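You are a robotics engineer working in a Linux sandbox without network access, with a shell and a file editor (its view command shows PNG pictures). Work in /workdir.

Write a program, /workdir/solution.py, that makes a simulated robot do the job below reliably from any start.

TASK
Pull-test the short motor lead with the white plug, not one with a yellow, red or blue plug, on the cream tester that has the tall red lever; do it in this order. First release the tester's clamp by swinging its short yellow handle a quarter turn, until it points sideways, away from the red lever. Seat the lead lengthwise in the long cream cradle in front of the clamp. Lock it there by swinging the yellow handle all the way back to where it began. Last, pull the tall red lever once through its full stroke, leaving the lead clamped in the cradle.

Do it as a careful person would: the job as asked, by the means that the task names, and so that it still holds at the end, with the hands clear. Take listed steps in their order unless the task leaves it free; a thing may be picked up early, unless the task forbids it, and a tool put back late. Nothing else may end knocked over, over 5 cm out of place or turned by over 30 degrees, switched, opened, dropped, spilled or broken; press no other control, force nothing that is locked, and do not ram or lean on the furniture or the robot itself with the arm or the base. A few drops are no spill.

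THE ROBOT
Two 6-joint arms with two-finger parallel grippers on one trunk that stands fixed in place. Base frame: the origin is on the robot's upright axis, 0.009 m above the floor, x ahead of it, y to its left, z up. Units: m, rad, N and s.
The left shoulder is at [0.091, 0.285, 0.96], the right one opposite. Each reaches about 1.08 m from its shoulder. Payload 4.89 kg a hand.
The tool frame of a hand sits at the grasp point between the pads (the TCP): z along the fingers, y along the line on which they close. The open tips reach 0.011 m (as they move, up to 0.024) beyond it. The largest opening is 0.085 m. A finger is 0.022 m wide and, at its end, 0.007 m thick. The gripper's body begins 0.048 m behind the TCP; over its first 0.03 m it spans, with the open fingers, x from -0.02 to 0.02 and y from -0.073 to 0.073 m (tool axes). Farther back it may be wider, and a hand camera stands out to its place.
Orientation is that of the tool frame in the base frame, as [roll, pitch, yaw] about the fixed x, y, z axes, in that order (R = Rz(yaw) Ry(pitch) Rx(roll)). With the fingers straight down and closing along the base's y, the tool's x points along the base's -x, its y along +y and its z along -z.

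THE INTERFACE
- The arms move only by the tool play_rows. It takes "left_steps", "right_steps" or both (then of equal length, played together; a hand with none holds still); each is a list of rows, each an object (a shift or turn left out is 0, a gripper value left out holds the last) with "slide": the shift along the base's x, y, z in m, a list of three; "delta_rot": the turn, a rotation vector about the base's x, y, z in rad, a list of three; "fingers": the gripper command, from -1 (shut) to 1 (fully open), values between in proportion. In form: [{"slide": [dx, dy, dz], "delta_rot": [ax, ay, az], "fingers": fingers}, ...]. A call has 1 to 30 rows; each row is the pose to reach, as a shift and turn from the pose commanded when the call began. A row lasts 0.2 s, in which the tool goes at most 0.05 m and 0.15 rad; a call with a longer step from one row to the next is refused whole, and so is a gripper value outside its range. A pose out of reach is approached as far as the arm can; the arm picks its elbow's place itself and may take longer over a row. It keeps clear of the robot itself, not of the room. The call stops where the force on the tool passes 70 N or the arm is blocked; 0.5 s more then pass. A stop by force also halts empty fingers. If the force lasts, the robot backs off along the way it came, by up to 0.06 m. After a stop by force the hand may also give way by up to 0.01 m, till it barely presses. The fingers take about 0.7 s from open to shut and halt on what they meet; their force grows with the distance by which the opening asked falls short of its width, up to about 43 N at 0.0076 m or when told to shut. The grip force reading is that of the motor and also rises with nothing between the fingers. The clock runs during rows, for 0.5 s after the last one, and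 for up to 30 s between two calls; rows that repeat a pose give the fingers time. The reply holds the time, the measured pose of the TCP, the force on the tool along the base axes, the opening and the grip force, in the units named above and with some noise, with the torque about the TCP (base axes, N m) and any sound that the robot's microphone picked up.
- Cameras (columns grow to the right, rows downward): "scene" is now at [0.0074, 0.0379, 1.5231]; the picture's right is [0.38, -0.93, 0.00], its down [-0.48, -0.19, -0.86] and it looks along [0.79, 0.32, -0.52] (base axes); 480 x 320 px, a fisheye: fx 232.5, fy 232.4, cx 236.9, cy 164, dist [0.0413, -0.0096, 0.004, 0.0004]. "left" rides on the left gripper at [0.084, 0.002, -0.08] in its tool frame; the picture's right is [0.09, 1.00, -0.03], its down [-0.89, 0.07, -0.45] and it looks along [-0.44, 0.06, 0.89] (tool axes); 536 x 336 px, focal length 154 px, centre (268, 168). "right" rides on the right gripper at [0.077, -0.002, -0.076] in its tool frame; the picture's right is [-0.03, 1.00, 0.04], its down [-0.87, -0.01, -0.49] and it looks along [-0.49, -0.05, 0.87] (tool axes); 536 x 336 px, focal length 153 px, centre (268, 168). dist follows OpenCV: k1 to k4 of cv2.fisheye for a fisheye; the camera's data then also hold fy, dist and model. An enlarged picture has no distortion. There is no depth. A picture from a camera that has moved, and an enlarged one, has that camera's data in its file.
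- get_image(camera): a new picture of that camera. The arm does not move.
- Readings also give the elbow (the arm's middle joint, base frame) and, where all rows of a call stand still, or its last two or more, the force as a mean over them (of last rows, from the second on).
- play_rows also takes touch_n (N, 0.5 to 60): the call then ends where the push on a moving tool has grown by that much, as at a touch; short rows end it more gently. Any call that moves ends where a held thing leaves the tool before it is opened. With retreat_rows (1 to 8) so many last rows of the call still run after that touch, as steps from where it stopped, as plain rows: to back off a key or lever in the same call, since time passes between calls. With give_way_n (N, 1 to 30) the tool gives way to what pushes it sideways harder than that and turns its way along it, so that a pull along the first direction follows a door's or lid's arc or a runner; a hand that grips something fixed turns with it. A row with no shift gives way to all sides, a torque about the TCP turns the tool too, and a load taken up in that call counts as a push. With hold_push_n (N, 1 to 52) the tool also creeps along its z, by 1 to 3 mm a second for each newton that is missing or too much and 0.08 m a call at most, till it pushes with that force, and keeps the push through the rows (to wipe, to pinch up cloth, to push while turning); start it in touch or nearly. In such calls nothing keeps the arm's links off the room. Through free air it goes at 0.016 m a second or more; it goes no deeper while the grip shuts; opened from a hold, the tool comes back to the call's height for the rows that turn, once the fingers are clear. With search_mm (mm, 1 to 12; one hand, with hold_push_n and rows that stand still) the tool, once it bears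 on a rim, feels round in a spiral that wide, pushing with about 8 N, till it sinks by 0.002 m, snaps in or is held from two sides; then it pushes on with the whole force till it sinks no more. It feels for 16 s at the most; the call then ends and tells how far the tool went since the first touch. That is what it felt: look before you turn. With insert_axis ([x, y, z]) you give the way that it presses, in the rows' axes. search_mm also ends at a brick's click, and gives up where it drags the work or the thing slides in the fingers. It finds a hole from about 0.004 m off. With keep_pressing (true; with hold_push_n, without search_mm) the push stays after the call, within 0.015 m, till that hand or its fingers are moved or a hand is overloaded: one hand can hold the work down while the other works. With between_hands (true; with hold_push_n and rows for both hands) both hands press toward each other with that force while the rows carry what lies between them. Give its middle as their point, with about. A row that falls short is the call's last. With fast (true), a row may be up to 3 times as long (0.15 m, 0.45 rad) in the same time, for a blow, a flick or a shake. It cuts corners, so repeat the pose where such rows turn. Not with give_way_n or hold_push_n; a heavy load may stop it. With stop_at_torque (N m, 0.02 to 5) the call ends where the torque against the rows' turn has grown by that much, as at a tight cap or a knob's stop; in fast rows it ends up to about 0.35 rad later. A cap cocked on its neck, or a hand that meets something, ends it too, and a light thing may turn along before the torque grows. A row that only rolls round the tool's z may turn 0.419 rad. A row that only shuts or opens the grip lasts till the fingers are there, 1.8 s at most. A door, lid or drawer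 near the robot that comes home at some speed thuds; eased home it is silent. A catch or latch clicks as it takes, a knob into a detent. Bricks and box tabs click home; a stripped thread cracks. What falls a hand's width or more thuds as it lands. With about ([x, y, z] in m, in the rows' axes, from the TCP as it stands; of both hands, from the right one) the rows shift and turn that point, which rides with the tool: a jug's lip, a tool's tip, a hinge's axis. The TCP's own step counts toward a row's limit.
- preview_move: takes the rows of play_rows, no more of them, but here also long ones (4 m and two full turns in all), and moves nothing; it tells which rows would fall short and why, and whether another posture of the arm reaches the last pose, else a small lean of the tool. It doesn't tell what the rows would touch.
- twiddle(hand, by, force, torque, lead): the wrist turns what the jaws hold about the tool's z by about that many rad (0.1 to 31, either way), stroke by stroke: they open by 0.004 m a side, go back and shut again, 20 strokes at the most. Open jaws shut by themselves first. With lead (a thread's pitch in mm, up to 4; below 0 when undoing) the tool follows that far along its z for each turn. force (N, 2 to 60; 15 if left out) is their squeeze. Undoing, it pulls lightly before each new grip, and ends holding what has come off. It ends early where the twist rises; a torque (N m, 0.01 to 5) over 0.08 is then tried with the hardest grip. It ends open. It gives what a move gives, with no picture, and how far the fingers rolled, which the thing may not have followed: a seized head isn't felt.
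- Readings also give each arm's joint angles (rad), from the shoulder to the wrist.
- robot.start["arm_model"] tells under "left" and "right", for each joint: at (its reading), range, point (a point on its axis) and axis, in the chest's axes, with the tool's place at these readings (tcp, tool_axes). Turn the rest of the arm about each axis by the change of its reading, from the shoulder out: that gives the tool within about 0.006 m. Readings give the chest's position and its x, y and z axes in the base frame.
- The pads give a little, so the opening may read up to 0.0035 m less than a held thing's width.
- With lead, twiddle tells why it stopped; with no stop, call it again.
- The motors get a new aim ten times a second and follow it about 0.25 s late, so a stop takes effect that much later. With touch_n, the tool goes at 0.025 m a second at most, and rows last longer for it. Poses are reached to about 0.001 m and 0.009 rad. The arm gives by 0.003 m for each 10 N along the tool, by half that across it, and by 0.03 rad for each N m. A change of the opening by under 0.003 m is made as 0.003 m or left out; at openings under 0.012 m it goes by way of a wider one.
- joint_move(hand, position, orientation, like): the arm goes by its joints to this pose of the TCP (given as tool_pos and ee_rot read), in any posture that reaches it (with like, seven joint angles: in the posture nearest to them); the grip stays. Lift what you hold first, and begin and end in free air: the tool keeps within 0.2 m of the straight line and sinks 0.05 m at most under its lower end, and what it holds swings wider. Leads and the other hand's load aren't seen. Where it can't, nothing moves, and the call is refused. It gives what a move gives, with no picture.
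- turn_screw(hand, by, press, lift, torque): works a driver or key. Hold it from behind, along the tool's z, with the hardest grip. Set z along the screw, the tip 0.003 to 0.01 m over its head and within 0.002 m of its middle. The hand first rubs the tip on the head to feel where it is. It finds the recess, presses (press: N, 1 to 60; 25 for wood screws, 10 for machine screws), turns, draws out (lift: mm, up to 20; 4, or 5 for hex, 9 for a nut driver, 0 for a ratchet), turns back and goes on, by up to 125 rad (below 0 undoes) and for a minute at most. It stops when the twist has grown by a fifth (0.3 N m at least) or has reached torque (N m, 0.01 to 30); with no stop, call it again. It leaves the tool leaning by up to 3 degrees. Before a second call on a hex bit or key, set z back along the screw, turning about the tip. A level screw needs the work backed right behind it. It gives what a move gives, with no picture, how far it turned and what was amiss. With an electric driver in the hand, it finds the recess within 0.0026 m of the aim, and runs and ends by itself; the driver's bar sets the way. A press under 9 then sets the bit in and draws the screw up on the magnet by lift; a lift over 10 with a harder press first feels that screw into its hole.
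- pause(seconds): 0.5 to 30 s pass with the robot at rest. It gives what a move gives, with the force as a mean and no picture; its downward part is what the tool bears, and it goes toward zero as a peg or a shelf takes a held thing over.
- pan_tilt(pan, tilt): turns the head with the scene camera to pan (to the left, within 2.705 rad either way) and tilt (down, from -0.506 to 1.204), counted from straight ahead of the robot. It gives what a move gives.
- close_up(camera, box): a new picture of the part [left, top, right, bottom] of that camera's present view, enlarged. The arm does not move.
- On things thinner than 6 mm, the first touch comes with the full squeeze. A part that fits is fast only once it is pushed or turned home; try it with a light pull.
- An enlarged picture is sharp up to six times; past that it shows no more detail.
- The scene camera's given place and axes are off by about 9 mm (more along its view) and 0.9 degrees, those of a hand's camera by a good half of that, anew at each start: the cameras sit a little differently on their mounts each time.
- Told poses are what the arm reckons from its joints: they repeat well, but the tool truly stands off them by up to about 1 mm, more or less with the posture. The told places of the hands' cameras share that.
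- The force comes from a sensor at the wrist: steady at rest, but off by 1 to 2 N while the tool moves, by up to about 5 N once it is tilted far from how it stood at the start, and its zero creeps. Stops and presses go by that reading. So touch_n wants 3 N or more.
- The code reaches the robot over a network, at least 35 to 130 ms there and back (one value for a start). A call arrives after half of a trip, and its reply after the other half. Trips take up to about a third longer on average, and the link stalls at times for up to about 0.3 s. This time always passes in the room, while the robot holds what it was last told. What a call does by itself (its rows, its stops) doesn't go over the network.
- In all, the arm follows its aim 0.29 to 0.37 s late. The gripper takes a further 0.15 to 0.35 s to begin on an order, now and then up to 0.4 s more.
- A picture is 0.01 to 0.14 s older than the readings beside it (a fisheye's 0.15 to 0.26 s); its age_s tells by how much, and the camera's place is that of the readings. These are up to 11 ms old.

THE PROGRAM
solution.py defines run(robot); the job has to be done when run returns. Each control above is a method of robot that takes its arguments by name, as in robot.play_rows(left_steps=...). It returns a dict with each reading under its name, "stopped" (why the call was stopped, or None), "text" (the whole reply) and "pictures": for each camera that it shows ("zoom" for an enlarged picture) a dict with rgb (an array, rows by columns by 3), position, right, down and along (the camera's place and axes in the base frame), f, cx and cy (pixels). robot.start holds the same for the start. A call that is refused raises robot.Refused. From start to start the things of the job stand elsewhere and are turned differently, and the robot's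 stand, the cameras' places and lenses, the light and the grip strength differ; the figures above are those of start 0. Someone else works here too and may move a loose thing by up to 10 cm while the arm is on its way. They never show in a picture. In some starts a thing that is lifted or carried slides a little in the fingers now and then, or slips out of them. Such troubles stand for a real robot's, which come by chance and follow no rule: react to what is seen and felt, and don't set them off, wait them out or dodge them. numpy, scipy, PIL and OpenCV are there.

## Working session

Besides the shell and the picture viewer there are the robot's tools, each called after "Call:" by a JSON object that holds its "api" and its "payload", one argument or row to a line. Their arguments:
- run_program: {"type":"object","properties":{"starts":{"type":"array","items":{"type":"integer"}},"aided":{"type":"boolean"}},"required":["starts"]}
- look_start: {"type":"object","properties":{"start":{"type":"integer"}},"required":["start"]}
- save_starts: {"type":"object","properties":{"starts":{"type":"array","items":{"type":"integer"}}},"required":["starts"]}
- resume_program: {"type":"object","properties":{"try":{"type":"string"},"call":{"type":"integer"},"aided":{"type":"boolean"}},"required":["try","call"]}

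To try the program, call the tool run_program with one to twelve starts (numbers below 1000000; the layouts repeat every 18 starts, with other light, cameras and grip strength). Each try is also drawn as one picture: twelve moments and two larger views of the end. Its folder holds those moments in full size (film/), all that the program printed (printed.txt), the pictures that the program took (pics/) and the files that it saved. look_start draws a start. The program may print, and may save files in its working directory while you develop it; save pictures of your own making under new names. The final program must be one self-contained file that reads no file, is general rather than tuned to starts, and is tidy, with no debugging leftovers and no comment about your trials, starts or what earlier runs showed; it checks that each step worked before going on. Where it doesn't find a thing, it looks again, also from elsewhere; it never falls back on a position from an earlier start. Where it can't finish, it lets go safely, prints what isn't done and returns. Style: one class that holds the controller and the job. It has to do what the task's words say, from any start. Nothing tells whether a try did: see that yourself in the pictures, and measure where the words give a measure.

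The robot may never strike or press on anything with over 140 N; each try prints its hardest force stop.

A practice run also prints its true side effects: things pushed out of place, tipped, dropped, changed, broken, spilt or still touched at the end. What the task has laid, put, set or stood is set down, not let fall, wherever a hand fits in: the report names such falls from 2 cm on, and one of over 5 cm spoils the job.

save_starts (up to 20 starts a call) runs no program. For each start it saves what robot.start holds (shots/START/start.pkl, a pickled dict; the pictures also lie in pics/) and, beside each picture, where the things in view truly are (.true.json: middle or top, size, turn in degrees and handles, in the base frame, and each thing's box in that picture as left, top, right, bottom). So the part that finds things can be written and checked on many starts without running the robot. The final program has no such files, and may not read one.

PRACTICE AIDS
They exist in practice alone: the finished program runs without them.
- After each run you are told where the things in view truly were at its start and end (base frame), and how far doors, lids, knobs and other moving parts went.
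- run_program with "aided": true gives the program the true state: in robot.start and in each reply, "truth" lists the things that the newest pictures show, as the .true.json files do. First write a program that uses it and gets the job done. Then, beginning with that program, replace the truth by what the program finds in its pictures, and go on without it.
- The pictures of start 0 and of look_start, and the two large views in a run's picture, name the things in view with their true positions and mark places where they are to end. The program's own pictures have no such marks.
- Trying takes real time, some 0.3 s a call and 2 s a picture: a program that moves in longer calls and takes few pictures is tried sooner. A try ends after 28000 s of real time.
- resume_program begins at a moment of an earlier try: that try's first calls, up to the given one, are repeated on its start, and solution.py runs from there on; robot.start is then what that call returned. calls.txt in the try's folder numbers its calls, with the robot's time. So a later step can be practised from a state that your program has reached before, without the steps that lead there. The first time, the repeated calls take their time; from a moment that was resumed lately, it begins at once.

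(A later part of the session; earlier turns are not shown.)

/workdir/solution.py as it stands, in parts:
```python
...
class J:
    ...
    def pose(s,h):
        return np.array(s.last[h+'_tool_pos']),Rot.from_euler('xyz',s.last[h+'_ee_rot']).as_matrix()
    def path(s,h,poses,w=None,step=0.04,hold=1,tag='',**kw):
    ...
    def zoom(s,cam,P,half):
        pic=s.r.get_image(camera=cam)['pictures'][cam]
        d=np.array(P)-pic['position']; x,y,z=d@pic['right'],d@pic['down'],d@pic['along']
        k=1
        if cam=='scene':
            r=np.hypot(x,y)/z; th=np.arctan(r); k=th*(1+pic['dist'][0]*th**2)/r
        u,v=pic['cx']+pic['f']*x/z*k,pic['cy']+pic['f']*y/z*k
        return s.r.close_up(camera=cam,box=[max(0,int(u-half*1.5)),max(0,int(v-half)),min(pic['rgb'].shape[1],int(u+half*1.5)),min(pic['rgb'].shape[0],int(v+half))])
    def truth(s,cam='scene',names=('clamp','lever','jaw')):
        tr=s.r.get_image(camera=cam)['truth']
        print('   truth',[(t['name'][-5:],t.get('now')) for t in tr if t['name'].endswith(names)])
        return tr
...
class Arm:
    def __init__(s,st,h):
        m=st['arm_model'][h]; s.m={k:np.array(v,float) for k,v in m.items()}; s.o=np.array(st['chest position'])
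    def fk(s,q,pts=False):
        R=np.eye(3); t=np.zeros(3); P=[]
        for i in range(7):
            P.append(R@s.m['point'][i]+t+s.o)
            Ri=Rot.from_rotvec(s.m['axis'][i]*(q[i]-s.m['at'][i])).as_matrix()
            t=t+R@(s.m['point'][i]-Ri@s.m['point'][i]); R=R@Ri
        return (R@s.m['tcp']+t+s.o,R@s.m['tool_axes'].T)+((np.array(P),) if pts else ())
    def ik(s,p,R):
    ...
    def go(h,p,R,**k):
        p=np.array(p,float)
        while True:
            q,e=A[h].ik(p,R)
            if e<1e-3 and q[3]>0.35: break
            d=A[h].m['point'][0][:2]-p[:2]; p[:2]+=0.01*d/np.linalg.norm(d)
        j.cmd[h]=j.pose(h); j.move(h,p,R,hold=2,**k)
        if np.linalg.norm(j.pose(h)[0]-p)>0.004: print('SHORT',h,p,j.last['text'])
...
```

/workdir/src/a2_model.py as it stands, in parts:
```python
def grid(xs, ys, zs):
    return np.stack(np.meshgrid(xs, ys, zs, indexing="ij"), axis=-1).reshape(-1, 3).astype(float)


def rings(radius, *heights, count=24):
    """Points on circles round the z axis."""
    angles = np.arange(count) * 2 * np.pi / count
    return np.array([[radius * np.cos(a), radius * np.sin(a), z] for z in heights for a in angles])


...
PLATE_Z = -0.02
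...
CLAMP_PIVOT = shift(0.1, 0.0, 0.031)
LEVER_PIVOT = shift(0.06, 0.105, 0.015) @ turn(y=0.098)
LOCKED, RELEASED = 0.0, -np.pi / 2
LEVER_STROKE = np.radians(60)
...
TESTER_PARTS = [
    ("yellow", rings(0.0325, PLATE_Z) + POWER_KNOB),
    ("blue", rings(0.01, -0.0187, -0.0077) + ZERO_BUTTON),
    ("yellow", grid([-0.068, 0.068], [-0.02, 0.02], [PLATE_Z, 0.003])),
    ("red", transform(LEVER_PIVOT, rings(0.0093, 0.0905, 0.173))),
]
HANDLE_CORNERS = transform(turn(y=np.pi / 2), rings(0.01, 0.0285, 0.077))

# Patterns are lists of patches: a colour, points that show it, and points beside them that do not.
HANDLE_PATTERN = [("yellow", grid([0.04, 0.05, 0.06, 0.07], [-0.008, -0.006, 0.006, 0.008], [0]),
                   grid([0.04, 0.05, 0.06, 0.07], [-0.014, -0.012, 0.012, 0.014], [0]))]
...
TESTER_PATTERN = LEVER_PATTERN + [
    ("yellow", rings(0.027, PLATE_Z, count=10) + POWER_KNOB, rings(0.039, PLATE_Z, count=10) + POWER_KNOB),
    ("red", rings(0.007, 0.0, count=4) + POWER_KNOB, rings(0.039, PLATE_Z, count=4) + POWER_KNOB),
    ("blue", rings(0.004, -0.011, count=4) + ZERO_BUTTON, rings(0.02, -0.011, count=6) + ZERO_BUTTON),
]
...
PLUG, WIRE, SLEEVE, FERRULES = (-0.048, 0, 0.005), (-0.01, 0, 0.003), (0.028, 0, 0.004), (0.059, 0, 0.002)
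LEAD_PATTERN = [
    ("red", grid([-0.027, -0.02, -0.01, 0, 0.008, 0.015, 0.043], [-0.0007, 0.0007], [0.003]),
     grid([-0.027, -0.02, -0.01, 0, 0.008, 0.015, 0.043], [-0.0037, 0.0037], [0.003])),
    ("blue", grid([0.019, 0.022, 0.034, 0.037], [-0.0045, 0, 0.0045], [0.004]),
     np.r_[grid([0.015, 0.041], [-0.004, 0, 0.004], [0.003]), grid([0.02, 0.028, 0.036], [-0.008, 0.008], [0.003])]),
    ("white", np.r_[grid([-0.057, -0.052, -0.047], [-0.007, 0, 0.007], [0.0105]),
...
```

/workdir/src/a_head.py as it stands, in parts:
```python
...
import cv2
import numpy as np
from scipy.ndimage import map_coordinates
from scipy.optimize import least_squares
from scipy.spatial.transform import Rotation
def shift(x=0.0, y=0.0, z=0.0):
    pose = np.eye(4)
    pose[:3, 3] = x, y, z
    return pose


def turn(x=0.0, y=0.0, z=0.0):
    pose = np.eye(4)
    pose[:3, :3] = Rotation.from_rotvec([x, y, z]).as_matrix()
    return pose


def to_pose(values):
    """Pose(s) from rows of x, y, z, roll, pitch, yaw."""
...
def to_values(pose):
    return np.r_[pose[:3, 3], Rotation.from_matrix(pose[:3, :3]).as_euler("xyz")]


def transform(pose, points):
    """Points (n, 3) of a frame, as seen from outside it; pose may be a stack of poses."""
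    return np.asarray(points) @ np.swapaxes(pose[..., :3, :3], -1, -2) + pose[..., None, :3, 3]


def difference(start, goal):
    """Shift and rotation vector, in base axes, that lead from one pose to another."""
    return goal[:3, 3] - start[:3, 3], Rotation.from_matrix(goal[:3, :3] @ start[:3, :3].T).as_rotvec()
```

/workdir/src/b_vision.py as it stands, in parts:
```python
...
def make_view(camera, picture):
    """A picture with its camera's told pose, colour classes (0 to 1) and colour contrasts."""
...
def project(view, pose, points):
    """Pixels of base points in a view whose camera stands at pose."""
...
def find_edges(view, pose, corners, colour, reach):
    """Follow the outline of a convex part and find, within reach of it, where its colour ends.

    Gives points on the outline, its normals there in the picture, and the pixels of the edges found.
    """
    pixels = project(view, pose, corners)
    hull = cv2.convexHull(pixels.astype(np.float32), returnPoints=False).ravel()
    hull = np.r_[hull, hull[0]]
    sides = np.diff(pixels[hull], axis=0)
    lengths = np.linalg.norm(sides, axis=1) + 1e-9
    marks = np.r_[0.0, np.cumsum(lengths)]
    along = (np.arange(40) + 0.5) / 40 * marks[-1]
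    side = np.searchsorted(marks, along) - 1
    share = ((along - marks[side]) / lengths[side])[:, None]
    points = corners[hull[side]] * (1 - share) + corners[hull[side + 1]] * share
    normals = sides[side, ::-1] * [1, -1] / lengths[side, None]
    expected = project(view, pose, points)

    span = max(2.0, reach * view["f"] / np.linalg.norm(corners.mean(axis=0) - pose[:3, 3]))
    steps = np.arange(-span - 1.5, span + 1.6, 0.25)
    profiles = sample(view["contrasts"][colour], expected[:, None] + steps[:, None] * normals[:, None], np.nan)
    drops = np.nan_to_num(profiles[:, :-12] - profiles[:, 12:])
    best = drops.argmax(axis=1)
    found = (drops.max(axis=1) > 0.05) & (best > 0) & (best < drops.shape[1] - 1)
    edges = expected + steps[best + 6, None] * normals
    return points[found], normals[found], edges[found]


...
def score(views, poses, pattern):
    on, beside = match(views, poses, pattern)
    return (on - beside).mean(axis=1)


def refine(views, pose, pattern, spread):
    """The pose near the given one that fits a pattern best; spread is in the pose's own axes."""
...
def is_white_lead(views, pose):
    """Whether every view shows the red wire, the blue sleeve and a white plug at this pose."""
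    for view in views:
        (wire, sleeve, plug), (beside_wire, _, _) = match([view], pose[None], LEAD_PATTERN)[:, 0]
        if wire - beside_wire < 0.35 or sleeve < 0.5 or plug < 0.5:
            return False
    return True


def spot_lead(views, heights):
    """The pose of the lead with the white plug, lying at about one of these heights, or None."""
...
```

```bash
cd /workdir && sed -i 's/if wire - beside_wire < 0.35 or sleeve < 0.5 or plug < 0.5:/if wire - beside_wire < 0.25 or sleeve < 0.3 or plug < 0.6:/' src/b_vision.py && cat >> src/a2_model.py <<'E'

# The hand, and how it holds things.
HANDS = ("left", "right")
DOWN = turn(y=np.pi)
FINGERTIP = 0.0235
PLUG_GRIP = shift(-0.045, 0.0, FINGERTIP + 0.003) @ DOWN
PLUG_OPENING, ROD_OPENING, FULL_OPENING = 0.026, 0.038, 0.085

# Ways about the tester, in its frame: over everything, along the cradle, and across in front of the lever.
HIGH_Z, LOW_Z, FRONT_X = 0.27, 0.1, -0.1
SEARCH_SPOTS = [(0.04, 0.33), (-0.15, 0.33), (-0.1, 0.0), (0.08, 0.0), (0.2, 0.33), (-0.3, 0.15),
                (-0.1, -0.3), (0.0, 0.6)]
HANDOVER = shift(-0.04, 0.075, PLATE_Z)
E
cat > src/c_job.py <<'E'


class PullTest:
    """Controls the robot and does the job. A step that cannot be done raises RuntimeError."""

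    def __init__(self, robot):
        self.robot = robot
        self.state = robot.start
        self.aim = {hand: self.tool(hand) for hand in HANDS}
        self.first_views = {camera: make_view(camera, robot.start["pictures"][camera])
                            for camera in HANDS + ("scene",)}
        self.mount = {hand: inverse(self.tool(hand)) @ self.first_views[hand]["pose"] for hand in HANDS}
        self.correction = {}
        self.tester = None
        self.hand = None
        self.holding_lead = False

    # ---- The job ----

    def run(self):
        steps = [
            ("find the tester", self.find_tester),
            ("release the clamp", lambda: self.swing_handle(RELEASED)),
            ("seat the lead with the white plug", self.seat_lead),
            ("lock the clamp", self.lock_lead),
            ("pull the lever", self.pull_lever),
            ("check that the lead is still clamped", self.check_clamped),
        ]
        for index, (_, step) in enumerate(steps):
            try:
                step()
            except (RuntimeError, self.robot.Refused) as trouble:
                print(f"Stopped: {trouble}. Not done: {'; '.join(name for name, _ in steps[index:])}.")
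                break
        else:
            print("Done: the lead with the white plug is pull-tested and stays clamped in the cradle.")
        self.withdraw()

    def withdraw(self):
        """Set down what is carried, let go and lift the hand clear."""
        if self.hand is None:
            return
        try:
            if self.holding_lead:
                self.feel(shift(z=-0.15) @ self.tool())
            if self.state[self.hand + "_width"] < PLUG_OPENING - 0.003:
                self.grip(PLUG_OPENING + 0.004)
            self.rise()
        except (RuntimeError, self.robot.Refused) as trouble:
            print(f"The hand could not be lifted clear: {trouble}.")

    # ---- The tester ----

    def find_tester(self):
        """Find the tester roughly; if the first pictures do not show it, look around with the head."""
        views = list(self.first_views.values())
        for gaze in (None, (0.0, 0.8), (-0.5, 0.8), (0.5, 0.8), (-1.1, 0.7), (1.1, 0.7)):
            if gaze:
                self.state = self.robot.pan_tilt(pan=gaze[0], tilt=gaze[1])
                self.robot.pause(seconds=0.5)
                views = [make_view("scene", self.robot.get_image(camera="scene")["pictures"]["scene"])]
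            pose, fit = max(map(spot_tester, views), key=lambda found: found[1])
            if fit > 0.76:
                self.tester = pose
                return
        raise RuntimeError("no tester with a red lever is in sight")

    def survey(self):
        """Look at the tester from all round, to place it exactly and to calibrate this hand's camera."""
        corners = np.concatenate([points for _, points in TESTER_PARTS])
        stands = [(0.02, 0.0, turn()), (-0.02, 0.02, turn(z=1.4)), (-0.16, 0.0, turn(y=-0.4)),
                  (-0.02, 0.06, turn(z=-1.4))]
        for back in (0.0, 0.04):
            views = []
            for x, y, lean in stands:
                self.move(self.within_reach(self.at(x - back, y, HIGH_Z) @ inverse(DOWN) @ lean @ DOWN),
                          opening=FULL_OPENING)
                views.append(self.look(transform(self.tester, corners), margin=14))
            rough = refine(views, self.tester, TESTER_PATTERN, (0.015, 0.015, 0.015, 0, 0, 0.04))
            if score(views, rough[None], TESTER_PATTERN)[0] > 0.4:
                self.tester = rough
                if self.calibrate(views, (0.012, 0.009, 0.006, 0.004, 0.0025)):
                    self.travel(self.within_reach(self.at(-0.05, 0.0, LOW_Z)))
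                    views.append(self.look(transform(self.tester, corners[corners[:, 2] < 0.01])))
                    if self.calibrate(views, (0.003, 0.002)):
                        return
                    self.rise()
        raise RuntimeError("the pictures of the tester do not agree with each other")

    def calibrate(self, views, reaches):
        """Fit the tester's pose and the camera's offset to the outlines in the views; tell if they fit."""
        def poses(values):
            return self.tester @ shift(*values[:3]) @ turn(z=values[3]), to_pose(values[4:])

        def misses(values, edges):
            tester, offset = poses(values)
            gaps = [((project(view, view["told"] @ offset, transform(tester, points)) - pixels) * normals).sum(axis=1)
                    for view, points, normals, pixels in edges]
            return np.concatenate(gaps + [values[4:7] / 0.005, values[7:] / 0.01])

        values = np.r_[np.zeros(4), to_values(self.correction.get(self.hand, np.eye(4)))]
        for reach in reaches:
            tester, offset = poses(values)
            edges = []
            for view in views:
                for colour, corners in TESTER_PARTS:
                    points, normals, pixels = find_edges(view, view["told"] @ offset, transform(tester, corners),
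                                                         colour, reach)
                    edges.append((view, transform(inverse(tester), points), normals, pixels))
            fit = least_squares(misses, values, args=(edges,), loss="cauchy", f_scale=max(0.5, 250 * reach),
                                x_scale=0.01)
            values = fit.x
        if np.sum(np.abs(fit.fun) < 1.5) < 0.5 * OUTLINE_POINTS * len(edges):
            return False
        self.tester, self.correction[self.hand] = poses(values)
        return True

    def at(self, x, y, z):
        """The tool pointing down at a place in the tester's frame."""
        return self.tester @ shift(x, y, z) @ DOWN

    def on_tester(self, pose):
        """The position of a pose in the tester's frame."""
        return (inverse(self.tester) @ pose)[:3, 3]

    # ---- The clamp ----

    def handle_grip(self, angle, above=0.0):
        return self.tester @ CLAMP_PIVOT @ turn(z=angle) @ shift(0.053, 0.0, 0.01 + above) @ DOWN

    def handle_angle(self):
        """Look at the yellow handle and measure how far it is swung."""
        pivot = self.tester @ CLAMP_PIVOT
        angles = np.radians(np.arange(-110, 20, 0.25))
        poses = np.array([pivot @ turn(z=angle) for angle in angles])
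        for x, z in ((0.03, LOW_Z + 0.03), (-0.03, LOW_Z), (0.0, HIGH_Z)):
            self.along_cradle(x, z, opening=0.06)
            view = self.look(transform(pivot, grid([-0.02, 0.085], [-0.085, 0.02], [0])))
            scores = score([view], poses, HANDLE_PATTERN)
            if scores.max() > 0.4:
                return angles[scores > 0.85 * scores.max()].mean()
        raise RuntimeError("the yellow handle is not in sight")

    def swing_handle(self, goal):
        """Take the yellow handle from above and swing it against its stop at the goal angle."""
        self.use(self.hand_for([self.handle_grip(angle, 0.06) for angle in (LOCKED, RELEASED)]))
        onward = 1.0 if goal == LOCKED else -1.0
        angle = self.handle_angle()
        for beyond in np.radians([3.0, 5.0, 7.0]):
            self.move(self.at(0.1, 0.0, LOW_Z), self.handle_grip(angle, 0.06), opening=ROD_OPENING, step=0.02)
            self.settle(self.handle_grip(angle, 0.03))
            if not self.feel(self.handle_grip(angle)) and 0.014 < self.grip(0.0) < 0.026:
                arc = np.linspace(angle, goal + onward * beyond, 25)[1:]
                self.play([self.handle_grip(between) for between in arc], settle=2)
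            self.grip(ROD_OPENING)
            self.move(shift(z=0.06) @ self.tool(), self.at(0.1, 0.0, LOW_Z), step=0.02)
            angle = self.handle_angle()
            if onward * (goal - angle) < np.radians(3.5):
                return
        raise RuntimeError("the yellow handle does not go to its stop")

    def lock_lead(self):
        """Close the clamp; if that shifts the lead, open it and seat the lead anew."""
        for attempt in range(3):
            if attempt:
                self.swing_handle(RELEASED)
                self.seat_lead()
            self.swing_handle(LOCKED)
            if self.lead_in_cradle():
                return
        raise RuntimeError("the lead does not stay seated under the clamp")

    def check_clamped(self):
        if LOCKED - self.handle_angle() > np.radians(5) or not self.lead_in_cradle():
            raise RuntimeError("the lead is not seen clamped in the cradle after the pull")

    # ---- The lead ----

    def seat_lead(self):
        """Fetch the lead, again if it is moved, slips or lands badly, until it is seen seated."""
        expected = None
        for _ in range(10):
            lead = self.find_lead(expected)
            if self.is_seated(lead):
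                return
            expected = lead
            if self.pick_up(lead):
                direct = self.reaches(self.hand, self.plug_poses(self.tester))
                self.set_down(self.tester if direct else self.tester @ HANDOVER)
                expected = self.tool() @ inverse(PLUG_GRIP)
            self.grip(PLUG_OPENING)
            self.holding_lead = False
            self.move(shift(z=0.035) @ self.tool(), step=0.01)
        raise RuntimeError("the lead could not be seated")

    def is_seated(self, lead, slack=0.0):
        plug, tip = transform(inverse(self.tester) @ lead, [PLUG, FERRULES]) - [PLUG, FERRULES]
        return (np.all(np.abs(plug) < np.array([0.005, 0.0032, 0.005]) + slack)
                and np.all(np.abs(tip) < np.array([0.005, 0.005, 0.006]) + slack))

    def lead_in_cradle(self):
        views = []
        for x, z in ((0.0, LOW_Z + 0.02), (-0.05, LOW_Z - 0.02), (-0.02, LOW_Z + 0.05), (-0.07, LOW_Z)):
            self.along_cradle(x, z, opening=0.06)
            views.append(self.look_at_lead(self.tester))
            lead = spot_lead(views[-2:], [self.tester[2, 3] + SLEEVE[2]]) if len(views) > 1 else None
            if lead is not None and self.is_seated(lead, slack=0.002):
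                return True
        return False

    def look_at_lead(self, lead):
        return self.look(transform(lead, grid([-0.075, 0.075], [-0.04, 0.04], [0.005])))

    def find_lead(self, expected):
        """The exact pose of the white-plugged lead: look where it is expected, then all over the bench."""
        heights = self.tester[2, 3] + np.arange(-0.08, 0.025, 0.006)
        spots = SEARCH_SPOTS * 2
        if expected is not None:
            spots = [None, self.on_tester(expected)[:2]] + spots
        for spot in spots:
            if spot is None:
                view = self.look_at_lead(expected)
            else:
                x, y = spot
                self.use("left" if y > 0.12 else self.hand)
                self.travel(self.within_reach(self.at(np.clip(x + 0.02, -0.15, 0.08), np.clip(y, -0.1, 0.36), HIGH_Z)),
                            opening=FULL_OPENING)
                view = self.look(transform(self.tester, grid([x - 0.16, x + 0.16], [y - 0.2, y + 0.2], [-0.05])), 0)
            lead = spot_lead([view], heights)
            if lead is not None:
                lead = self.inspect_lead(lead)
            if lead is not None:
                return lead
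        raise RuntimeError("no lead with a white plug is in sight")

    def inspect_lead(self, lead):
        """Come down over the lead's plug and measure its pose from two places; None if it is not there."""
        hands = HANDS if self.on_tester(lead)[1] < 0.12 else HANDS[:1]  # the right wrist would meet the lever
        hands = [hand for hand in hands if self.reaches(hand, self.plug_poses(lead, hand))]
        if not hands:
            raise RuntimeError("the lead lies out of reach")
        self.use(max(hands, key=lambda hand: self.reaches(hand, self.plug_poses(self.tester))))
        views = []
        for ahead, above in ((0.04, 0.09), (0.0, 0.045)):
            stand = self.within_reach(self.plug_poses(lead, self.hand)[0] @ shift(-ahead, 0.0, -above))
            if views:
                self.move(stand, step=0.01)
            else:
                self.travel(stand, opening=ROD_OPENING)
            views.append(self.look_at_lead(lead))
            lead = spot_lead(views, lead[2, 3] + np.arange(-0.016, 0.025, 0.004))
            if lead is None:
                return None
        return lead

    def plug_poses(self, lead, hand=None):
        """The upright tool at a lead's plug and above it, turned no farther than that hand's wrist goes."""
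        yaw = np.arctan2(lead[1, 0], lead[0, 0])
        foot = transform(lead, [PLUG])[0] - [0.0, 0.0, PLUG[2]]
        grip = shift(*foot) @ turn(z=yaw) @ shift(-PLUG[0]) @ PLUG_GRIP
        angles = self.joints_for(hand, grip) if hand else None
        if angles is not None:
            wrist = self.robot.start["arm_model"][hand]
            low, high = wrist["range"][-1]
            excess = angles[-1] - np.clip(angles[-1], low + 0.07, high - 0.07)
            grip = grip @ turn(z=-excess * np.dot(wrist["axis"][-1], wrist["tool_axes"][2]))
        return [grip, shift(z=0.04) @ grip]

    def pick_up(self, lead):
        """Feel for the surface on both sides of the plug, grip the plug just above it and lift."""
        grip = self.plug_poses(lead, self.hand)[0]
        self.settle(shift(z=0.016) @ grip, opening=PLUG_OPENING)
        if self.feel(shift(z=-0.007) @ grip):
            floor = self.tool()[2, 3] - grip[2, 3]
            if floor > 0.003:
                return False
            grip = shift(z=np.clip(0.0, floor + 0.001, floor + 0.004)) @ grip
        self.move(grip, step=0.002)
        self.grip(0.0)
        if self.held_lead() is None:
            return False
        self.holding_lead = True
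        return True

    def held_lead(self):
        """The lead's pose in the tool's frame, or None if the fingers do not hold the white plug."""
        if not 0.008 < self.state[self.hand + "_width"] < 0.024:
            return None
        nominal = self.tool() @ inverse(PLUG_GRIP)
        views = [self.look_at_lead(nominal)]
        poses = np.array([nominal @ shift(PLUG[0] + x, 0.0, z) @ turn(y=pitch) @ shift(-PLUG[0])
                          for x, z, pitch in grid(np.arange(-0.014, 0.015, 0.002), [-0.004, -0.002, 0.0, 0.002],
                                                  np.arange(-0.4, 0.6, 0.04))])
        lead = refine(views, poses[score(views, poses, LEAD_PATTERN).argmax()], LEAD_PATTERN,
                      (0.002, 0.001, 0.002, 0, 0.03, 0.015))
        return inverse(self.tool()) @ lead if is_white_lead(views, lead) else None

    def set_down(self, place):
        """Carry the lead round the front of the lever and lower it until it bears; stop if it is lost."""
        x, y, _ = self.on_tester(self.tool())
        over = shift(z=0.03) @ place @ PLUG_GRIP
        height = PLUG_GRIP[2, 3] + 0.03
        lifted = shift(z=self.tester[2, 3] + height - self.tool()[2, 3]) @ self.tool()
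        way = [lifted]
        if np.linalg.norm(np.concatenate(difference(lifted, over)) * [1, 1, 0, 0, 0, 0.1]) > 0.03:
            front = min(x, FRONT_X)
            drawn_back = shift(*self.tester[:3, 0] * (front - x)) @ lifted
            way += [drawn_back, self.at(front, np.clip(y, 0.04, 0.24), height),
                    self.at(FRONT_X, self.on_tester(over)[1], height)]
        for pose in way + [over]:
            if self.move(pose, step=0.02):
                return
        held = self.held_lead()
        if held is None:
            held = inverse(PLUG_GRIP)
        goal = place @ inverse(held)
        if not self.settle(shift(z=0.012) @ goal):
            self.feel(shift(z=-0.008) @ goal, touch_n=5.0)

    # ---- The lever ----

    def lever_grip(self, hand, angle, aside=0.0):
        """The tool along the lever, one finger before it and one behind, the camera on the hand's own side."""
        side = -np.pi / 2 if hand == "left" else np.pi / 2
        return self.tester @ LEVER_PIVOT @ turn(y=-angle) @ shift(z=0.15) @ turn(z=side) @ DOWN @ shift(aside)

    def lever_angle(self):
        x, _, z = (inverse(self.tester @ LEVER_PIVOT) @ self.tool())[:3, 3]
        return np.arctan2(-x, z)

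    def pull_lever(self):
        """Pull the lever until its stop is felt, then guide it back against its spring and let go."""
        hands = [hand for hand in HANDS if self.reaches(hand, [self.lever_grip(hand, angle, aside) for angle, aside
                                                               in ((0.0, 0.05), (0.0, 0.0), (1.2, 0.0))], 0.35)]
        if not hands:
            raise RuntimeError("the lever is out of reach")
        self.use(hands[0])
        beside = self.lever_grip(self.hand, 0.0, 0.05)
        for _ in range(3):
            self.rise()
            self.travel(beside, opening=ROD_OPENING, over_all=True)
            self.settle(self.lever_grip(self.hand, 0.0, 0.028))
            pulled = False
            if not self.feel(self.lever_grip(self.hand, 0.0)) and 0.013 < self.grip(0.0) < 0.026:
                pulled = self.stroke_lever()
            self.grip(ROD_OPENING)
            self.move(self.tool() @ shift(0.05), step=0.01)
            if pulled:
                self.rise()
                return
        raise RuntimeError("the lever does not go through its stroke")

    def stroke_lever(self):
        """With the lever in hand: out to its stop and back. Tells whether the stop was reached."""
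        def swing(goal, **how):
            arc = np.linspace(self.lever_angle(), goal, 21)[1:]
            return self.play([self.lever_grip(self.hand, angle) for angle in arc], **how)

        def in_hand():
            return self.state[self.hand + "_width"] > 0.013

        pulled = False
        if not swing(LEVER_STROKE - 0.08):
            for goal in LEVER_STROKE + np.arange(-0.04, 0.2, 0.025):
                before = self.lever_angle()
                if self.play([self.lever_grip(self.hand, goal)], step=0.002) or not in_hand():
                    break
                pulled = self.lever_angle() > LEVER_STROKE - 0.03
                if pulled and self.lever_angle() - before < 0.01:
                    break
        if in_hand():
            swing(0.0)
        return pulled

    # ---- Seeing ----

    def look(self, points, margin=6):
        """An enlarged view of these base points from the working hand's camera."""
        wide = self.first_views[self.hand]
        size = np.array(wide["rgb"].shape[1::-1])
        correction = self.correction.get(self.hand, np.eye(4))
        pixels = project(wide, self.tool() @ self.mount[self.hand] @ correction, points)
        low = np.clip(pixels.min(axis=0) - margin, 0, size - 60)
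        high = np.clip(pixels.max(axis=0) + margin, low + 60, size)
        reply = self.robot.close_up(camera=self.hand, box=[int(edge) for edge in (*low, *high)])
        view = make_view(self.hand, reply["pictures"]["zoom"])
        return dict(view, told=view["pose"], pose=view["pose"] @ correction)

    # ---- Reach ----

    def joints_for(self, hand, goal):
        """Joint angles that put a hand's tool at a pose, in the arm's usual posture, or None."""
        model = {key: np.array(value, float) for key, value in self.robot.start["arm_model"][hand].items()}
        chest, tool = shift(*self.robot.start["chest position"]), shift(*model["tcp"])
        chest[:3, :3], tool[:3, :3] = np.transpose(self.robot.start["chest axes"]), model["tool_axes"].T
        angles = model["at"].copy()
        for _ in range(50):
            link, points, axes = chest, [], []
            for point, axis, change in zip(model["point"], model["axis"], angles - model["at"]):
                points.append(transform(link, [point])[0])
                axes.append(link[:3, :3] @ axis)
                link = link @ shift(*point) @ turn(*axis * change) @ shift(*-point)
            error = np.concatenate(difference(link @ tool, goal))
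            if np.linalg.norm(error) < 2e-4:
                angles[-1] = (angles[-1] + np.pi) % (2 * np.pi) - np.pi
                return angles
            rates = np.hstack([np.cross(axes, (link @ tool)[:3, 3] - points), axes])
            change = np.linalg.solve(rates @ rates.T + 1e-5 * np.eye(len(angles)), rates @ error)
            angles += change * min(1.0, 0.3 / np.abs(change).max())
        return None

    def reaches(self, hand, poses, bend=0.15):
        """Whether a hand gets to all these poses within its joints' ranges, with the elbow still bent."""
        low, high = np.transpose(self.robot.start["arm_model"][hand]["range"])
        solutions = (self.joints_for(hand, pose) for pose in poses)
        return all(angles is not None and angles[3] > bend and np.all((low - 1e-3 < angles) & (angles < high + 1e-3))
                   for angles in solutions)

    def within_reach(self, pose):
        """The pose, drawn level towards the working arm's shoulder as far as needed."""
        inward = (np.array(self.robot.start["arm_model"][self.hand]["point"][0]) - pose[:3, 3]) * [1, 1, 0]
        for distance in np.arange(0.0, 0.4, 0.01):
            nearer = shift(*inward * distance / np.linalg.norm(inward)) @ pose
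            if self.reaches(self.hand, [nearer], 0.3):
                return nearer
        raise RuntimeError("a pose is out of reach")

    def hand_for(self, poses):
        for bend in (0.45, 0.15):
            for hand in HANDS:
                if self.reaches(hand, poses, bend):
                    return hand
        raise RuntimeError("the clamp is out of reach")

    def use(self, hand):
        """Make this the working hand: park the other one, and calibrate the camera at first use."""
        if hand != self.hand:
            self.hand = HANDS[1 - HANDS.index(hand)]
            self.rise()
            side = 1.0 if self.hand == "left" else -1.0
            parked = shift(0.4, 0.42 * side, self.tester[2, 3] + HIGH_Z + 0.15) @ DOWN
            self.move(self.within_reach(shift(z=parked[2, 3] - self.tool()[2, 3]) @ self.tool()), parked)
            self.hand = hand
        if hand not in self.correction:
            self.rise()
            self.survey()

    # ---- Moving ----

    def tool(self, hand=None):
        hand = hand or self.hand
        return to_pose([*self.state[hand + "_tool_pos"], *self.state[hand + "_ee_rot"]])

    def play(self, poses, opening=None, step=0.04, settle=1, **guard):
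        """Go straight from pose to pose. Gives the reason why the robot stopped short, or None."""
        way = [self.aim[self.hand]]
        for pose in poses:
            start = way[-1]
            slide, rotation = difference(start, pose)
            count = int(max(np.linalg.norm(slide) / step, np.linalg.norm(rotation) / 0.12)) + 1
            for share in np.arange(1, count + 1) / count:
                way.append(shift(*start[:3, 3] + slide * share) @ turn(*rotation * share)
                           @ shift(*-start[:3, 3]) @ start)
        way = way[1:] + way[-1:] * settle
        fingers = {} if opening is None else {"fingers": 2 * opening / FULL_OPENING - 1}
        for first in range(0, len(way), 30):
            batch = way[first:first + 30]
            rows = [dict(fingers, slide=slide.tolist(), delta_rot=rotation.tolist())
                    for slide, rotation in (difference(self.aim[self.hand], pose) for pose in batch)]
            self.state = self.robot.play_rows(**{self.hand + "_steps": rows}, **guard)
            self.aim[self.hand] = self.tool() if self.state["stopped"] else batch[-1]
            if self.state["stopped"]:
                return self.state["stopped"]
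        return None

    def move(self, *poses, opening=None, step=0.04):
        """Go through free air. Tells whether a carried lead was lost; any other stop is an error."""
        self.aim[self.hand] = self.tool()
        way = [self.tool()]
        for pose in poses:
            way += self.unwinding(way[-1], pose) + [pose]
        stopped = self.play(way[1:], opening, step, settle=2)
        if self.holding_lead and self.state[self.hand + "_width"] < 0.002:
            self.holding_lead = False
            return True
        if np.linalg.norm(difference(self.tool(), poses[-1])[0]) > 0.012:
            raise RuntimeError(f"the {self.hand} hand did not get where it should ({stopped})")
        return False

    def unwinding(self, start, goal):
        """A pose in between, where the short way round would run the wrist past its limit."""
        ends = [self.joints_for(self.hand, pose) for pose in (start, goal)]
        if ends[0] is None or ends[1] is None or abs(ends[1][-1] - ends[0][-1]) < 2.5:
            return []
        wrist = self.robot.start["arm_model"][self.hand]
        twist = (ends[1][-1] - ends[0][-1]) * np.dot(wrist["axis"][-1], wrist["tool_axes"][2])
        return [start @ turn(z=twist / 3), start @ turn(z=twist * 2 / 3)]

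    def settle(self, pose, opening=None):
        """Move to a pose and take out what error is left."""
        return self.move(pose, opening=opening, step=0.01) or self.move(pose)

    def feel(self, pose, touch_n=4.0):
        """Creep towards a pose; tells whether something was met on the way."""
        return bool(self.play([pose], step=0.0025, settle=0, touch_n=touch_n))

    def grip(self, opening):
        """Drive the fingers to an opening; gives the opening reached."""
        self.play([], opening, settle=4)
        return self.state[self.hand + "_width"]

    def raised(self, pose):
        return self.within_reach(shift(z=max(0.0, HIGH_Z - self.on_tester(pose)[2])) @ pose)

    def rise(self):
        """Lift the hand over everything; from beside the lever, first draw back along the cradle."""
        x, y, z = self.on_tester(self.tool())
        if z < HIGH_Z - 0.01:
            if x > -0.03 and y < 0.03:
                self.move(shift(z=max(0.0, LOW_Z - z)) @ self.tool(), self.at(-0.04, 0.0, max(z, LOW_Z)), step=0.02)
            self.move(self.raised(self.tool()), step=0.03)

    def travel(self, goal, opening=None, over_all=False):
        """Go to a pose by way of the height that clears everything, unless it is close by."""
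        slide, rotation = difference(self.tool(), goal)
        if over_all or np.linalg.norm(slide[:2]) > 0.06 or np.linalg.norm(rotation) > 0.3:
            self.rise()
            self.move(self.raised(goal), opening=opening)
        self.move(goal, opening=opening, step=0.02)

    def along_cradle(self, x, z, opening):
        """Go to a place over the cradle, where the way is free at any height, as far in as the arm reaches."""
        stands = (self.at(nearer, 0.0, z) for nearer in np.arange(x, -0.045, -0.01))
        goal = next((stand for stand in stands if self.reaches(self.hand, [stand], 0.3)), None)
        if goal is None:
            goal = self.within_reach(self.at(min(x, -0.04), 0.0, z))
        here = self.on_tester(self.tool())
        if abs(here[1]) > 0.03 or np.linalg.norm(difference(self.tool(), goal)[1]) > 0.2:
            self.travel(self.within_reach(self.at(-0.05, 0.0, z)), opening)
        self.move(goal, opening=opening, step=0.02)


def run(robot):
    PullTest(robot).run()
E
python3 - <<'E'
s=open('/workdir/src/a_head.py').read()
s=s.replace("import numpy as np\n","import numpy as np\nfrom numpy.linalg import inv as inverse\n")
open('/workdir/src/a_head.py','w').write(s)
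s=open('/workdir/src/b_vision.py').read()
s=s.replace("(np.arange(40) + 0.5) / 40","(np.arange(OUTLINE_POINTS) + 0.5) / OUTLINE_POINTS")
open('/workdir/src/b_vision.py','w').write(s)
s=open('/workdir/src/a2_model.py').read()
s=s.replace("HANDLE_CORNERS = transform(turn(y=np.pi / 2), rings(0.01, 0.0285, 0.077))\n","OUTLINE_POINTS = 40\n")
open('/workdir/src/a2_model.py','w').write(s)
E
cat > src/z_debug.py <<'E'


# ======== development wrapper: logging only ========
import pickle, traceback
np.set_printoptions(precision=1, suppress=True, linewidth=220)
_K = np.array([1e3, 1e3, 1e3, 57.3, 57.3, 57.3])
def run(robot):
    job = PullTest(robot); f = open('log.txt', 'w'); shots = []; last = {'truth': robot.start.get('truth')}
    def log(*a): print(f"{job.state.get('clock', 0):6.1f}", *a, file=f, flush=True)
    class Spy:
        Refused = robot.Refused; start = robot.start
        def __getattr__(s, n):
            def call(**k):
                r = getattr(robot, n)(**k)
                if r.get('truth'): last['truth'] = r['truth']
                if n == 'play_rows':
                    extra = [l[:110] for l in r['text'].split('\n') if not l.startswith(('clock', 'left', 'right', 'chest', 'head')) and 'as much as was asked' not in l]
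                    F = np.array(r[job.hand + '_ft_force'])
                    if extra or np.linalg.norm(F) > 9: log('   !', job.hand, F, r[job.hand + '_width'], extra)
                return r
            return call
    job.robot = Spy()
    def rel(p): return None if p is None else to_values(inverse(job.tester) @ p) * _K
    def true_lead():
        T = [t for t in last['truth'] or [] if t['name'] == 'finished motor lead']
        if not T: return ''
        t = T[0]; return f"true {rel(shift(*t['centre']) @ shift(z=-0.0053) @ turn(z=np.radians(t['yaw'] + 90)))} tilt {t['tilt']}"
    def now(n): return [t.get('now') for t in last['truth'] or [] if t['name'].endswith(n)]
    def tester():
        T = [t for t in robot.start.get('truth') or [] if 'cradle' in t['name']]
        v = to_values(job.tester) * _K
        return f"{v[[0,1,2,5]]} cam {to_values(job.correction.get(job.hand, np.eye(4))) * _K}" + (f" err {v[:3] - np.array(T[0]['top']) * 1e3}" if T else '')
    def wrap(name, show):
        g = getattr(job, name)
        def w(*a, **k):
            r = g(*a, **k); s = show(r, *a)
            if s is not None: log(name, job.hand, s)
            return r
        setattr(job, name, w)
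    def keep(v, *a):
        shots.append(dict(view={k: x for k, x in v.items() if k not in ('classes', 'contrasts')}, tool=job.tool(), tester=job.tester, truth=last['truth'], clock=job.state['clock'], by=[s.name for s in traceback.extract_stack() if s.name not in ('w', 'keep', 'look_at_lead')][-1]))
    wrap('look', keep)
    wrap('calibrate', lambda r, *a: f'{r} {tester()}')
    wrap('handle_angle', lambda r, *a: f'{np.degrees(r) + 90:.1f} {now("clamp")}')
    wrap('inspect_lead', lambda r, l: f'#{len(shots)} rough {rel(l)} -> {rel(r)} {true_lead()}')
    wrap('held_lead', lambda r, *a: f'#{len(shots)} w {job.state[job.hand + "_width"]} ' + ('None' if r is None else f'{to_values(PLUG_GRIP @ r) * _K} abs {rel(job.tool() @ r)}') + ' ' + true_lead())
    wrap('feel', lambda r, p: f'{r} short {difference(job.tool(), p)[0] * 1e3} at {job.on_tester(job.tool()) * 1e3}' if r else None)
    wrap('is_seated', lambda r, l: f'{r} {rel(l)} {true_lead()}' if abs(rel(l)[1]) < 30 else None)
    wrap('pick_up', lambda r, *a: None if r else 'FAILED')
    la = []
    wrap('lever_angle', lambda r: la.append(round(float(np.degrees(r)), 1)))
    wrap('stroke_lever', lambda r: f'{r} {sorted(set(la))}')
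    try:
        if 'hook' in globals(): hook(job, log)
        job.run()
    finally:
        pickle.dump(shots, open('shots.pkl', 'wb'))
E
cat > build.sh <<'E'
#!/bin/bash
cd /workdir
cat src/a_head.py src/a2_model.py src/b_vision.py src/c_job.py > sol.py
cp sol.py solution.py
for f in "$@"; do cat src/$f.py >> solution.py; done
python3 -c "import solution"
E
chmod +x build.sh; ./build.sh z_debug
cat > t4.py <<'E'
from sol import *; from tr import *; import types,time
np.set_printoptions(precision=2,suppress=True,linewidth=200)
for s in range(18):
    j=PullTest(types.SimpleNamespace(start=start(s))); t=[t for t in truth(s) if 'cradle' in t['name']][0]
    j.tester=shift(*t['top'])@turn(z=np.radians(t['yaw']+90))
    def el(h,p):
        q=j.joints_for(h,p); return '  - ' if q is None else f'{q[3]:.2f}'
    print(s,*[f"| {h} clamp {el(h,j.handle_grip(0,0.06))} seat {el(h,j.plug_poses(j.tester)[1])} lever {el(h,j.lever_grip(h,0))} {el(h,j.lever_grip(h,1.2))} {int(j.reaches(h,[j.lever_grip(h,1.2)]))}" for h in HANDS])
E
python3 t4.py
```

```text
0 | left clamp 0.98 seat 1.69 lever 1.25 2.42 1 | right clamp 0.58 seat 1.40 lever   -  1.56 1
1 | left clamp   -  seat 1.10 lever 0.77 1.88 1 | right clamp 1.27 seat 1.92 lever 1.18 2.28 1
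2 | left clamp 0.78 seat 1.48 lever 1.16 2.18 1 | right clamp 1.24 seat 1.85 lever 1.08 2.10 1
3 | left clamp   -  seat 0.87 lever 0.57 1.71 1 | right clamp 1.19 seat 1.89 lever 1.16 2.37 1
4 | left clamp 0.41 seat 1.35 lever 0.95 2.10 1 | right clamp 1.21 seat 1.83 lever 1.04 2.05 1
5 | left clamp 0.93 seat 1.67 lever 1.19 2.42 1 | right clamp   -  seat 1.18 lever   -  1.41 1
6 | left clamp 0.60 seat 1.39 lever 1.06 2.11 1 | right clamp 1.39 seat 1.96 lever 1.24 2.18 1
7 | left clamp   -  seat 0.32 lever   -  1.52 1 | right clamp 0.77 seat 1.64 lever 0.77 2.16 1
8 | left clamp   -  seat 0.94 lever 0.60 1.76 1 | right clamp 0.96 seat 1.74 lever 0.93 2.20 1
9 | left clamp 0.94 seat 1.66 lever 1.23 2.39 1 | right clamp   -  seat 1.11 lever   -  1.41 1
10 | left clamp   -  seat 1.18 lever 0.67 1.99 1 | right clamp 0.58 seat 1.49 lever 0.31 1.85 1
11 | left clamp 1.00 seat 1.62 lever 1.32 2.29 1 | right clamp 0.93 seat 1.65 lever 0.74 1.92 1
12 | left clamp   -  seat 1.05 lever 0.38 1.91 1 | right clamp 0.87 seat 1.63 lever 0.69 1.93 1
13 | left clamp   -  seat 1.14 lever 0.63 1.96 1 | right clamp 0.59 seat 1.50 lever 0.37 1.86 1
14 | left clamp   -  seat 0.68 lever 0.35 1.59 1 | right clamp 1.53 seat 2.14 lever 1.50 2.62 1
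15 | left clamp 1.12 seat 1.77 lever 1.36 2.49 1 | right clamp 0.79 seat 1.49 lever 0.36 1.65 1
16 | left clamp 0.92 seat 1.67 lever 1.18 2.42 1 | right clamp   -  seat 1.13 lever   -  1.36 1
17 | left clamp   -  seat 0.90 lever 0.32 1.79 1 | right clamp 0.58 seat 1.53 lever 0.48 2.00 1
```

Call:
{"api": "run_program", "payload": {
  "starts": [7,2],
  "aided": true
}}

```text
start 7: the program ran to its end; ended at 246 s after 118 calls; force stops 0; side effects: none; picture: runs/009_start7/film.png
truly, at the start (base frame, m): pull tester clamp middle [0.849, -0.219, 0.879], turned to 90.0 degrees (shut 0.0, open 90.0); finished motor lead middle [0.815, 0.128, 0.792], turned -79.0 degrees; pull tester cradle top [0.714, -0.229, 0.848], turned -86.0 degrees; pull tester lever middle [0.775, -0.119, 0.959], turned to -0.0 degrees (shut 0.0, open 60.0); shaft tube middle [0.633, -0.43, 0.879], turned 55.0 degrees; pull tester zero button middle [0.615, -0.354, 0.835], slid to -0.0 (shut 0.0, open 0.004); shim tube middle [0.713, -0.358, 0.879], turned -45.0 degrees; pull tester power switch middle [0.608, -0.26, 0.842], turned to 0.0 degrees (shut 0.0, open 90.0); crimped motor lead middle [0.601, 0.074, 0.792], turned -89.0 degrees; crimped motor lead middle [0.604, 0.028, 0.792], turned -86.0 degrees; sleeved lead tray middle [0.601, 0.097, 0.79], turned -88.0 degrees; crimped motor lead middle [0.6, 0.164, 0.792], turned -89.0 degrees; pull tester jaw middle [0.775, -0.224, 0.856], turned to 92.0 degrees (shut 0.0, open 94.0); sleeve heater heat dial middle [0.559, 0.373, 0.842], turned to 0.0 degrees (shut 0.0, open 100.0)
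truly, at the end (base frame, m): pull tester clamp middle [0.849, -0.219, 0.879], turned to 89.4 degrees (shut 0.0, open 90.0); finished motor lead middle [0.713, -0.229, 0.853], turned -86.0 degrees; pull tester cradle top [0.714, -0.229, 0.848], turned -86.0 degrees; pull tester lever middle [0.775, -0.119, 0.959], turned to -0.0 degrees (shut 0.0, open 60.0); shim tube middle [0.713, -0.358, 0.879], turned -45.0 degrees; pull tester power switch middle [0.608, -0.26, 0.842], turned to 0.0 degrees (shut 0.0, open 90.0); pull tester jaw middle [0.775, -0.224, 0.856], turned to 91.4 degrees (shut 0.0, open 94.0); shaft tube middle [0.633, -0.43, 0.879], turned 55.0 degrees; pull tester zero button middle [0.615, -0.354, 0.835], slid to -0.0 (shut 0.0, open 0.004); sleeve heater nozzle middle [0.706, 0.533, 1.033], slid to 0.0 (shut 0.0, open 0.08); crimped motor lead middle [0.604, 0.028, 0.792], turned -86.0 degrees; finished motor lead middle [0.833, 0.032, 0.792], turned -81.0 degrees
truly, parts that move: pull tester clamp turns from 0 (shut) to 90 (open) degrees: 90 at the start, -0 to 90 on the way, 89.4 at the end; pull tester lever turns from 0 (shut) to 60 (open) degrees: -0 at the start, -0 to 60 on the way, -0 at the end; pull tester zero button slides from 0 (shut) to 4 (open) mm: -0 at the start, -0 to -0 on the way, -0 at the end; pull tester power switch turns from 0 (shut) to 90 (open) degrees: 0 at the start, 0 to 0 on the way, 0 at the end; pull tester jaw turns from 0 (shut) to 94 (open) degrees: 92 at the start, -0 to 92 on the way, 91.4 at the end; sleeve heater heat dial turns from 0 (shut) to 100 (open) degrees: 0 at the start, 0 to 0 on the way, 0 at the end; sleeve heater nozzle slides from 0 (shut) to 80 (open) mm: 0 at the start, 0 to 0 on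 the way, 0 at the end; sleeve heater power switch turns from 0 (shut) to 90 (open) degrees: 0 at the start, 0 to 0 on the way, 0 at the end
Done: the lead with the white plug is pull-tested and stays clamped in the cradle.

start 2: the program ran to its end; ended at 120 s after 53 calls; force stops 0; side effects: none; picture: runs/009_start2/film.png
truly, at the start (base frame, m): pull tester clamp middle [0.699, -0.088, 0.879], turned to 90.0 degrees (shut 0.0, open 90.0); finished motor lead middle [0.571, 0.191, 0.792], turned -84.0 degrees; pull tester cradle top [0.564, -0.088, 0.848], turned -90.0 degrees; pull tester lever middle [0.634, 0.017, 0.959], turned to -0.0 degrees (shut 0.0, open 60.0); pull tester zero button middle [0.456, -0.205, 0.835], slid to -0.0 (shut 0.0, open 0.004); finished motor lead middle [0.569, 0.154, 0.792], turned -86.0 degrees; pull tester power switch middle [0.456, -0.11, 0.842], turned to 0.0 degrees (shut 0.0, open 90.0); finished motor lead middle [0.572, 0.108, 0.792], turned -86.0 degrees; crimped lead tray middle [0.571, 0.177, 0.79], turned -88.0 degrees; finished motor lead middle [0.57, 0.243, 0.792], turned -86.0 degrees; pull tester jaw middle [0.625, -0.088, 0.855], turned to 92.0 degrees (shut 0.0, open 94.0); flux cleaner jug middle [0.782, 0.286, 0.919], turned -115.0 degrees; sleeved lead tray middle [0.372, 0.18, 0.79], turned -95.0 degrees; crimped motor lead middle [0.369, 0.157, 0.792], turned -95.0 degrees; crimped motor lead middle [0.379, 0.247, 0.792], turned -96.0 degrees; crimped motor lead middle [0.367, 0.111, 0.792], turned -93.0 degrees
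truly, at the end (base frame, m): pull tester clamp middle [0.664, -0.123, 0.879], turned to -0.0 degrees (shut 0.0, open 90.0); finished motor lead middle [0.571, 0.191, 0.792], turned -84.0 degrees; pull tester cradle top [0.564, -0.088, 0.848], turned -90.0 degrees; pull tester lever middle [0.634, 0.017, 0.959], turned to -0.0 degrees (shut 0.0, open 60.0); pull tester jaw middle [0.637, -0.088, 0.867], turned to 0.0 degrees (shut 0.0, open 94.0); pull tester power switch middle [0.456, -0.11, 0.842], turned to 0.0 degrees (shut 0.0, open 90.0); pull tester zero button middle [0.456, -0.205, 0.835], slid to -0.0 (shut 0.0, open 0.004); finished motor lead middle [0.572, 0.108, 0.792], turned -86.0 degrees; finished motor lead middle [0.569, 0.154, 0.792], turned -86.0 degrees; crimped motor lead middle [0.367, 0.111, 0.792], turned -93.0 degrees; crimped lead tray middle [0.571, 0.177, 0.79], turned -88.0 degrees; shim tube middle [0.84, 0.022, 0.834], turned 53.0 degrees; crimped motor lead middle [0.369, 0.157, 0.792], turned -95.0 degrees
truly, parts that move: pull tester clamp turns from 0 (shut) to 90 (open) degrees: 90 at the start, -0 to 90 on the way, -0 at the end; pull tester lever turns from 0 (shut) to 60 (open) degrees: -0 at the start, -0 to -0 on the way, -0 at the end; pull tester zero button slides from 0 (shut) to 4 (open) mm: -0 at the start, -0 to -0 on the way, -0 at the end; pull tester power switch turns from 0 (shut) to 90 (open) degrees: 0 at the start, 0 to 0 on the way, 0 at the end; pull tester jaw turns from 0 (shut) to 94 (open) degrees: 92 at the start, -0 to 92 on the way, 0 at the end
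Stopped: the yellow handle does not go to its stop. Not done: release the clamp; seat the lead with the white plug; lock the clamp; pull the lever; check that the lead is still clamped.
```

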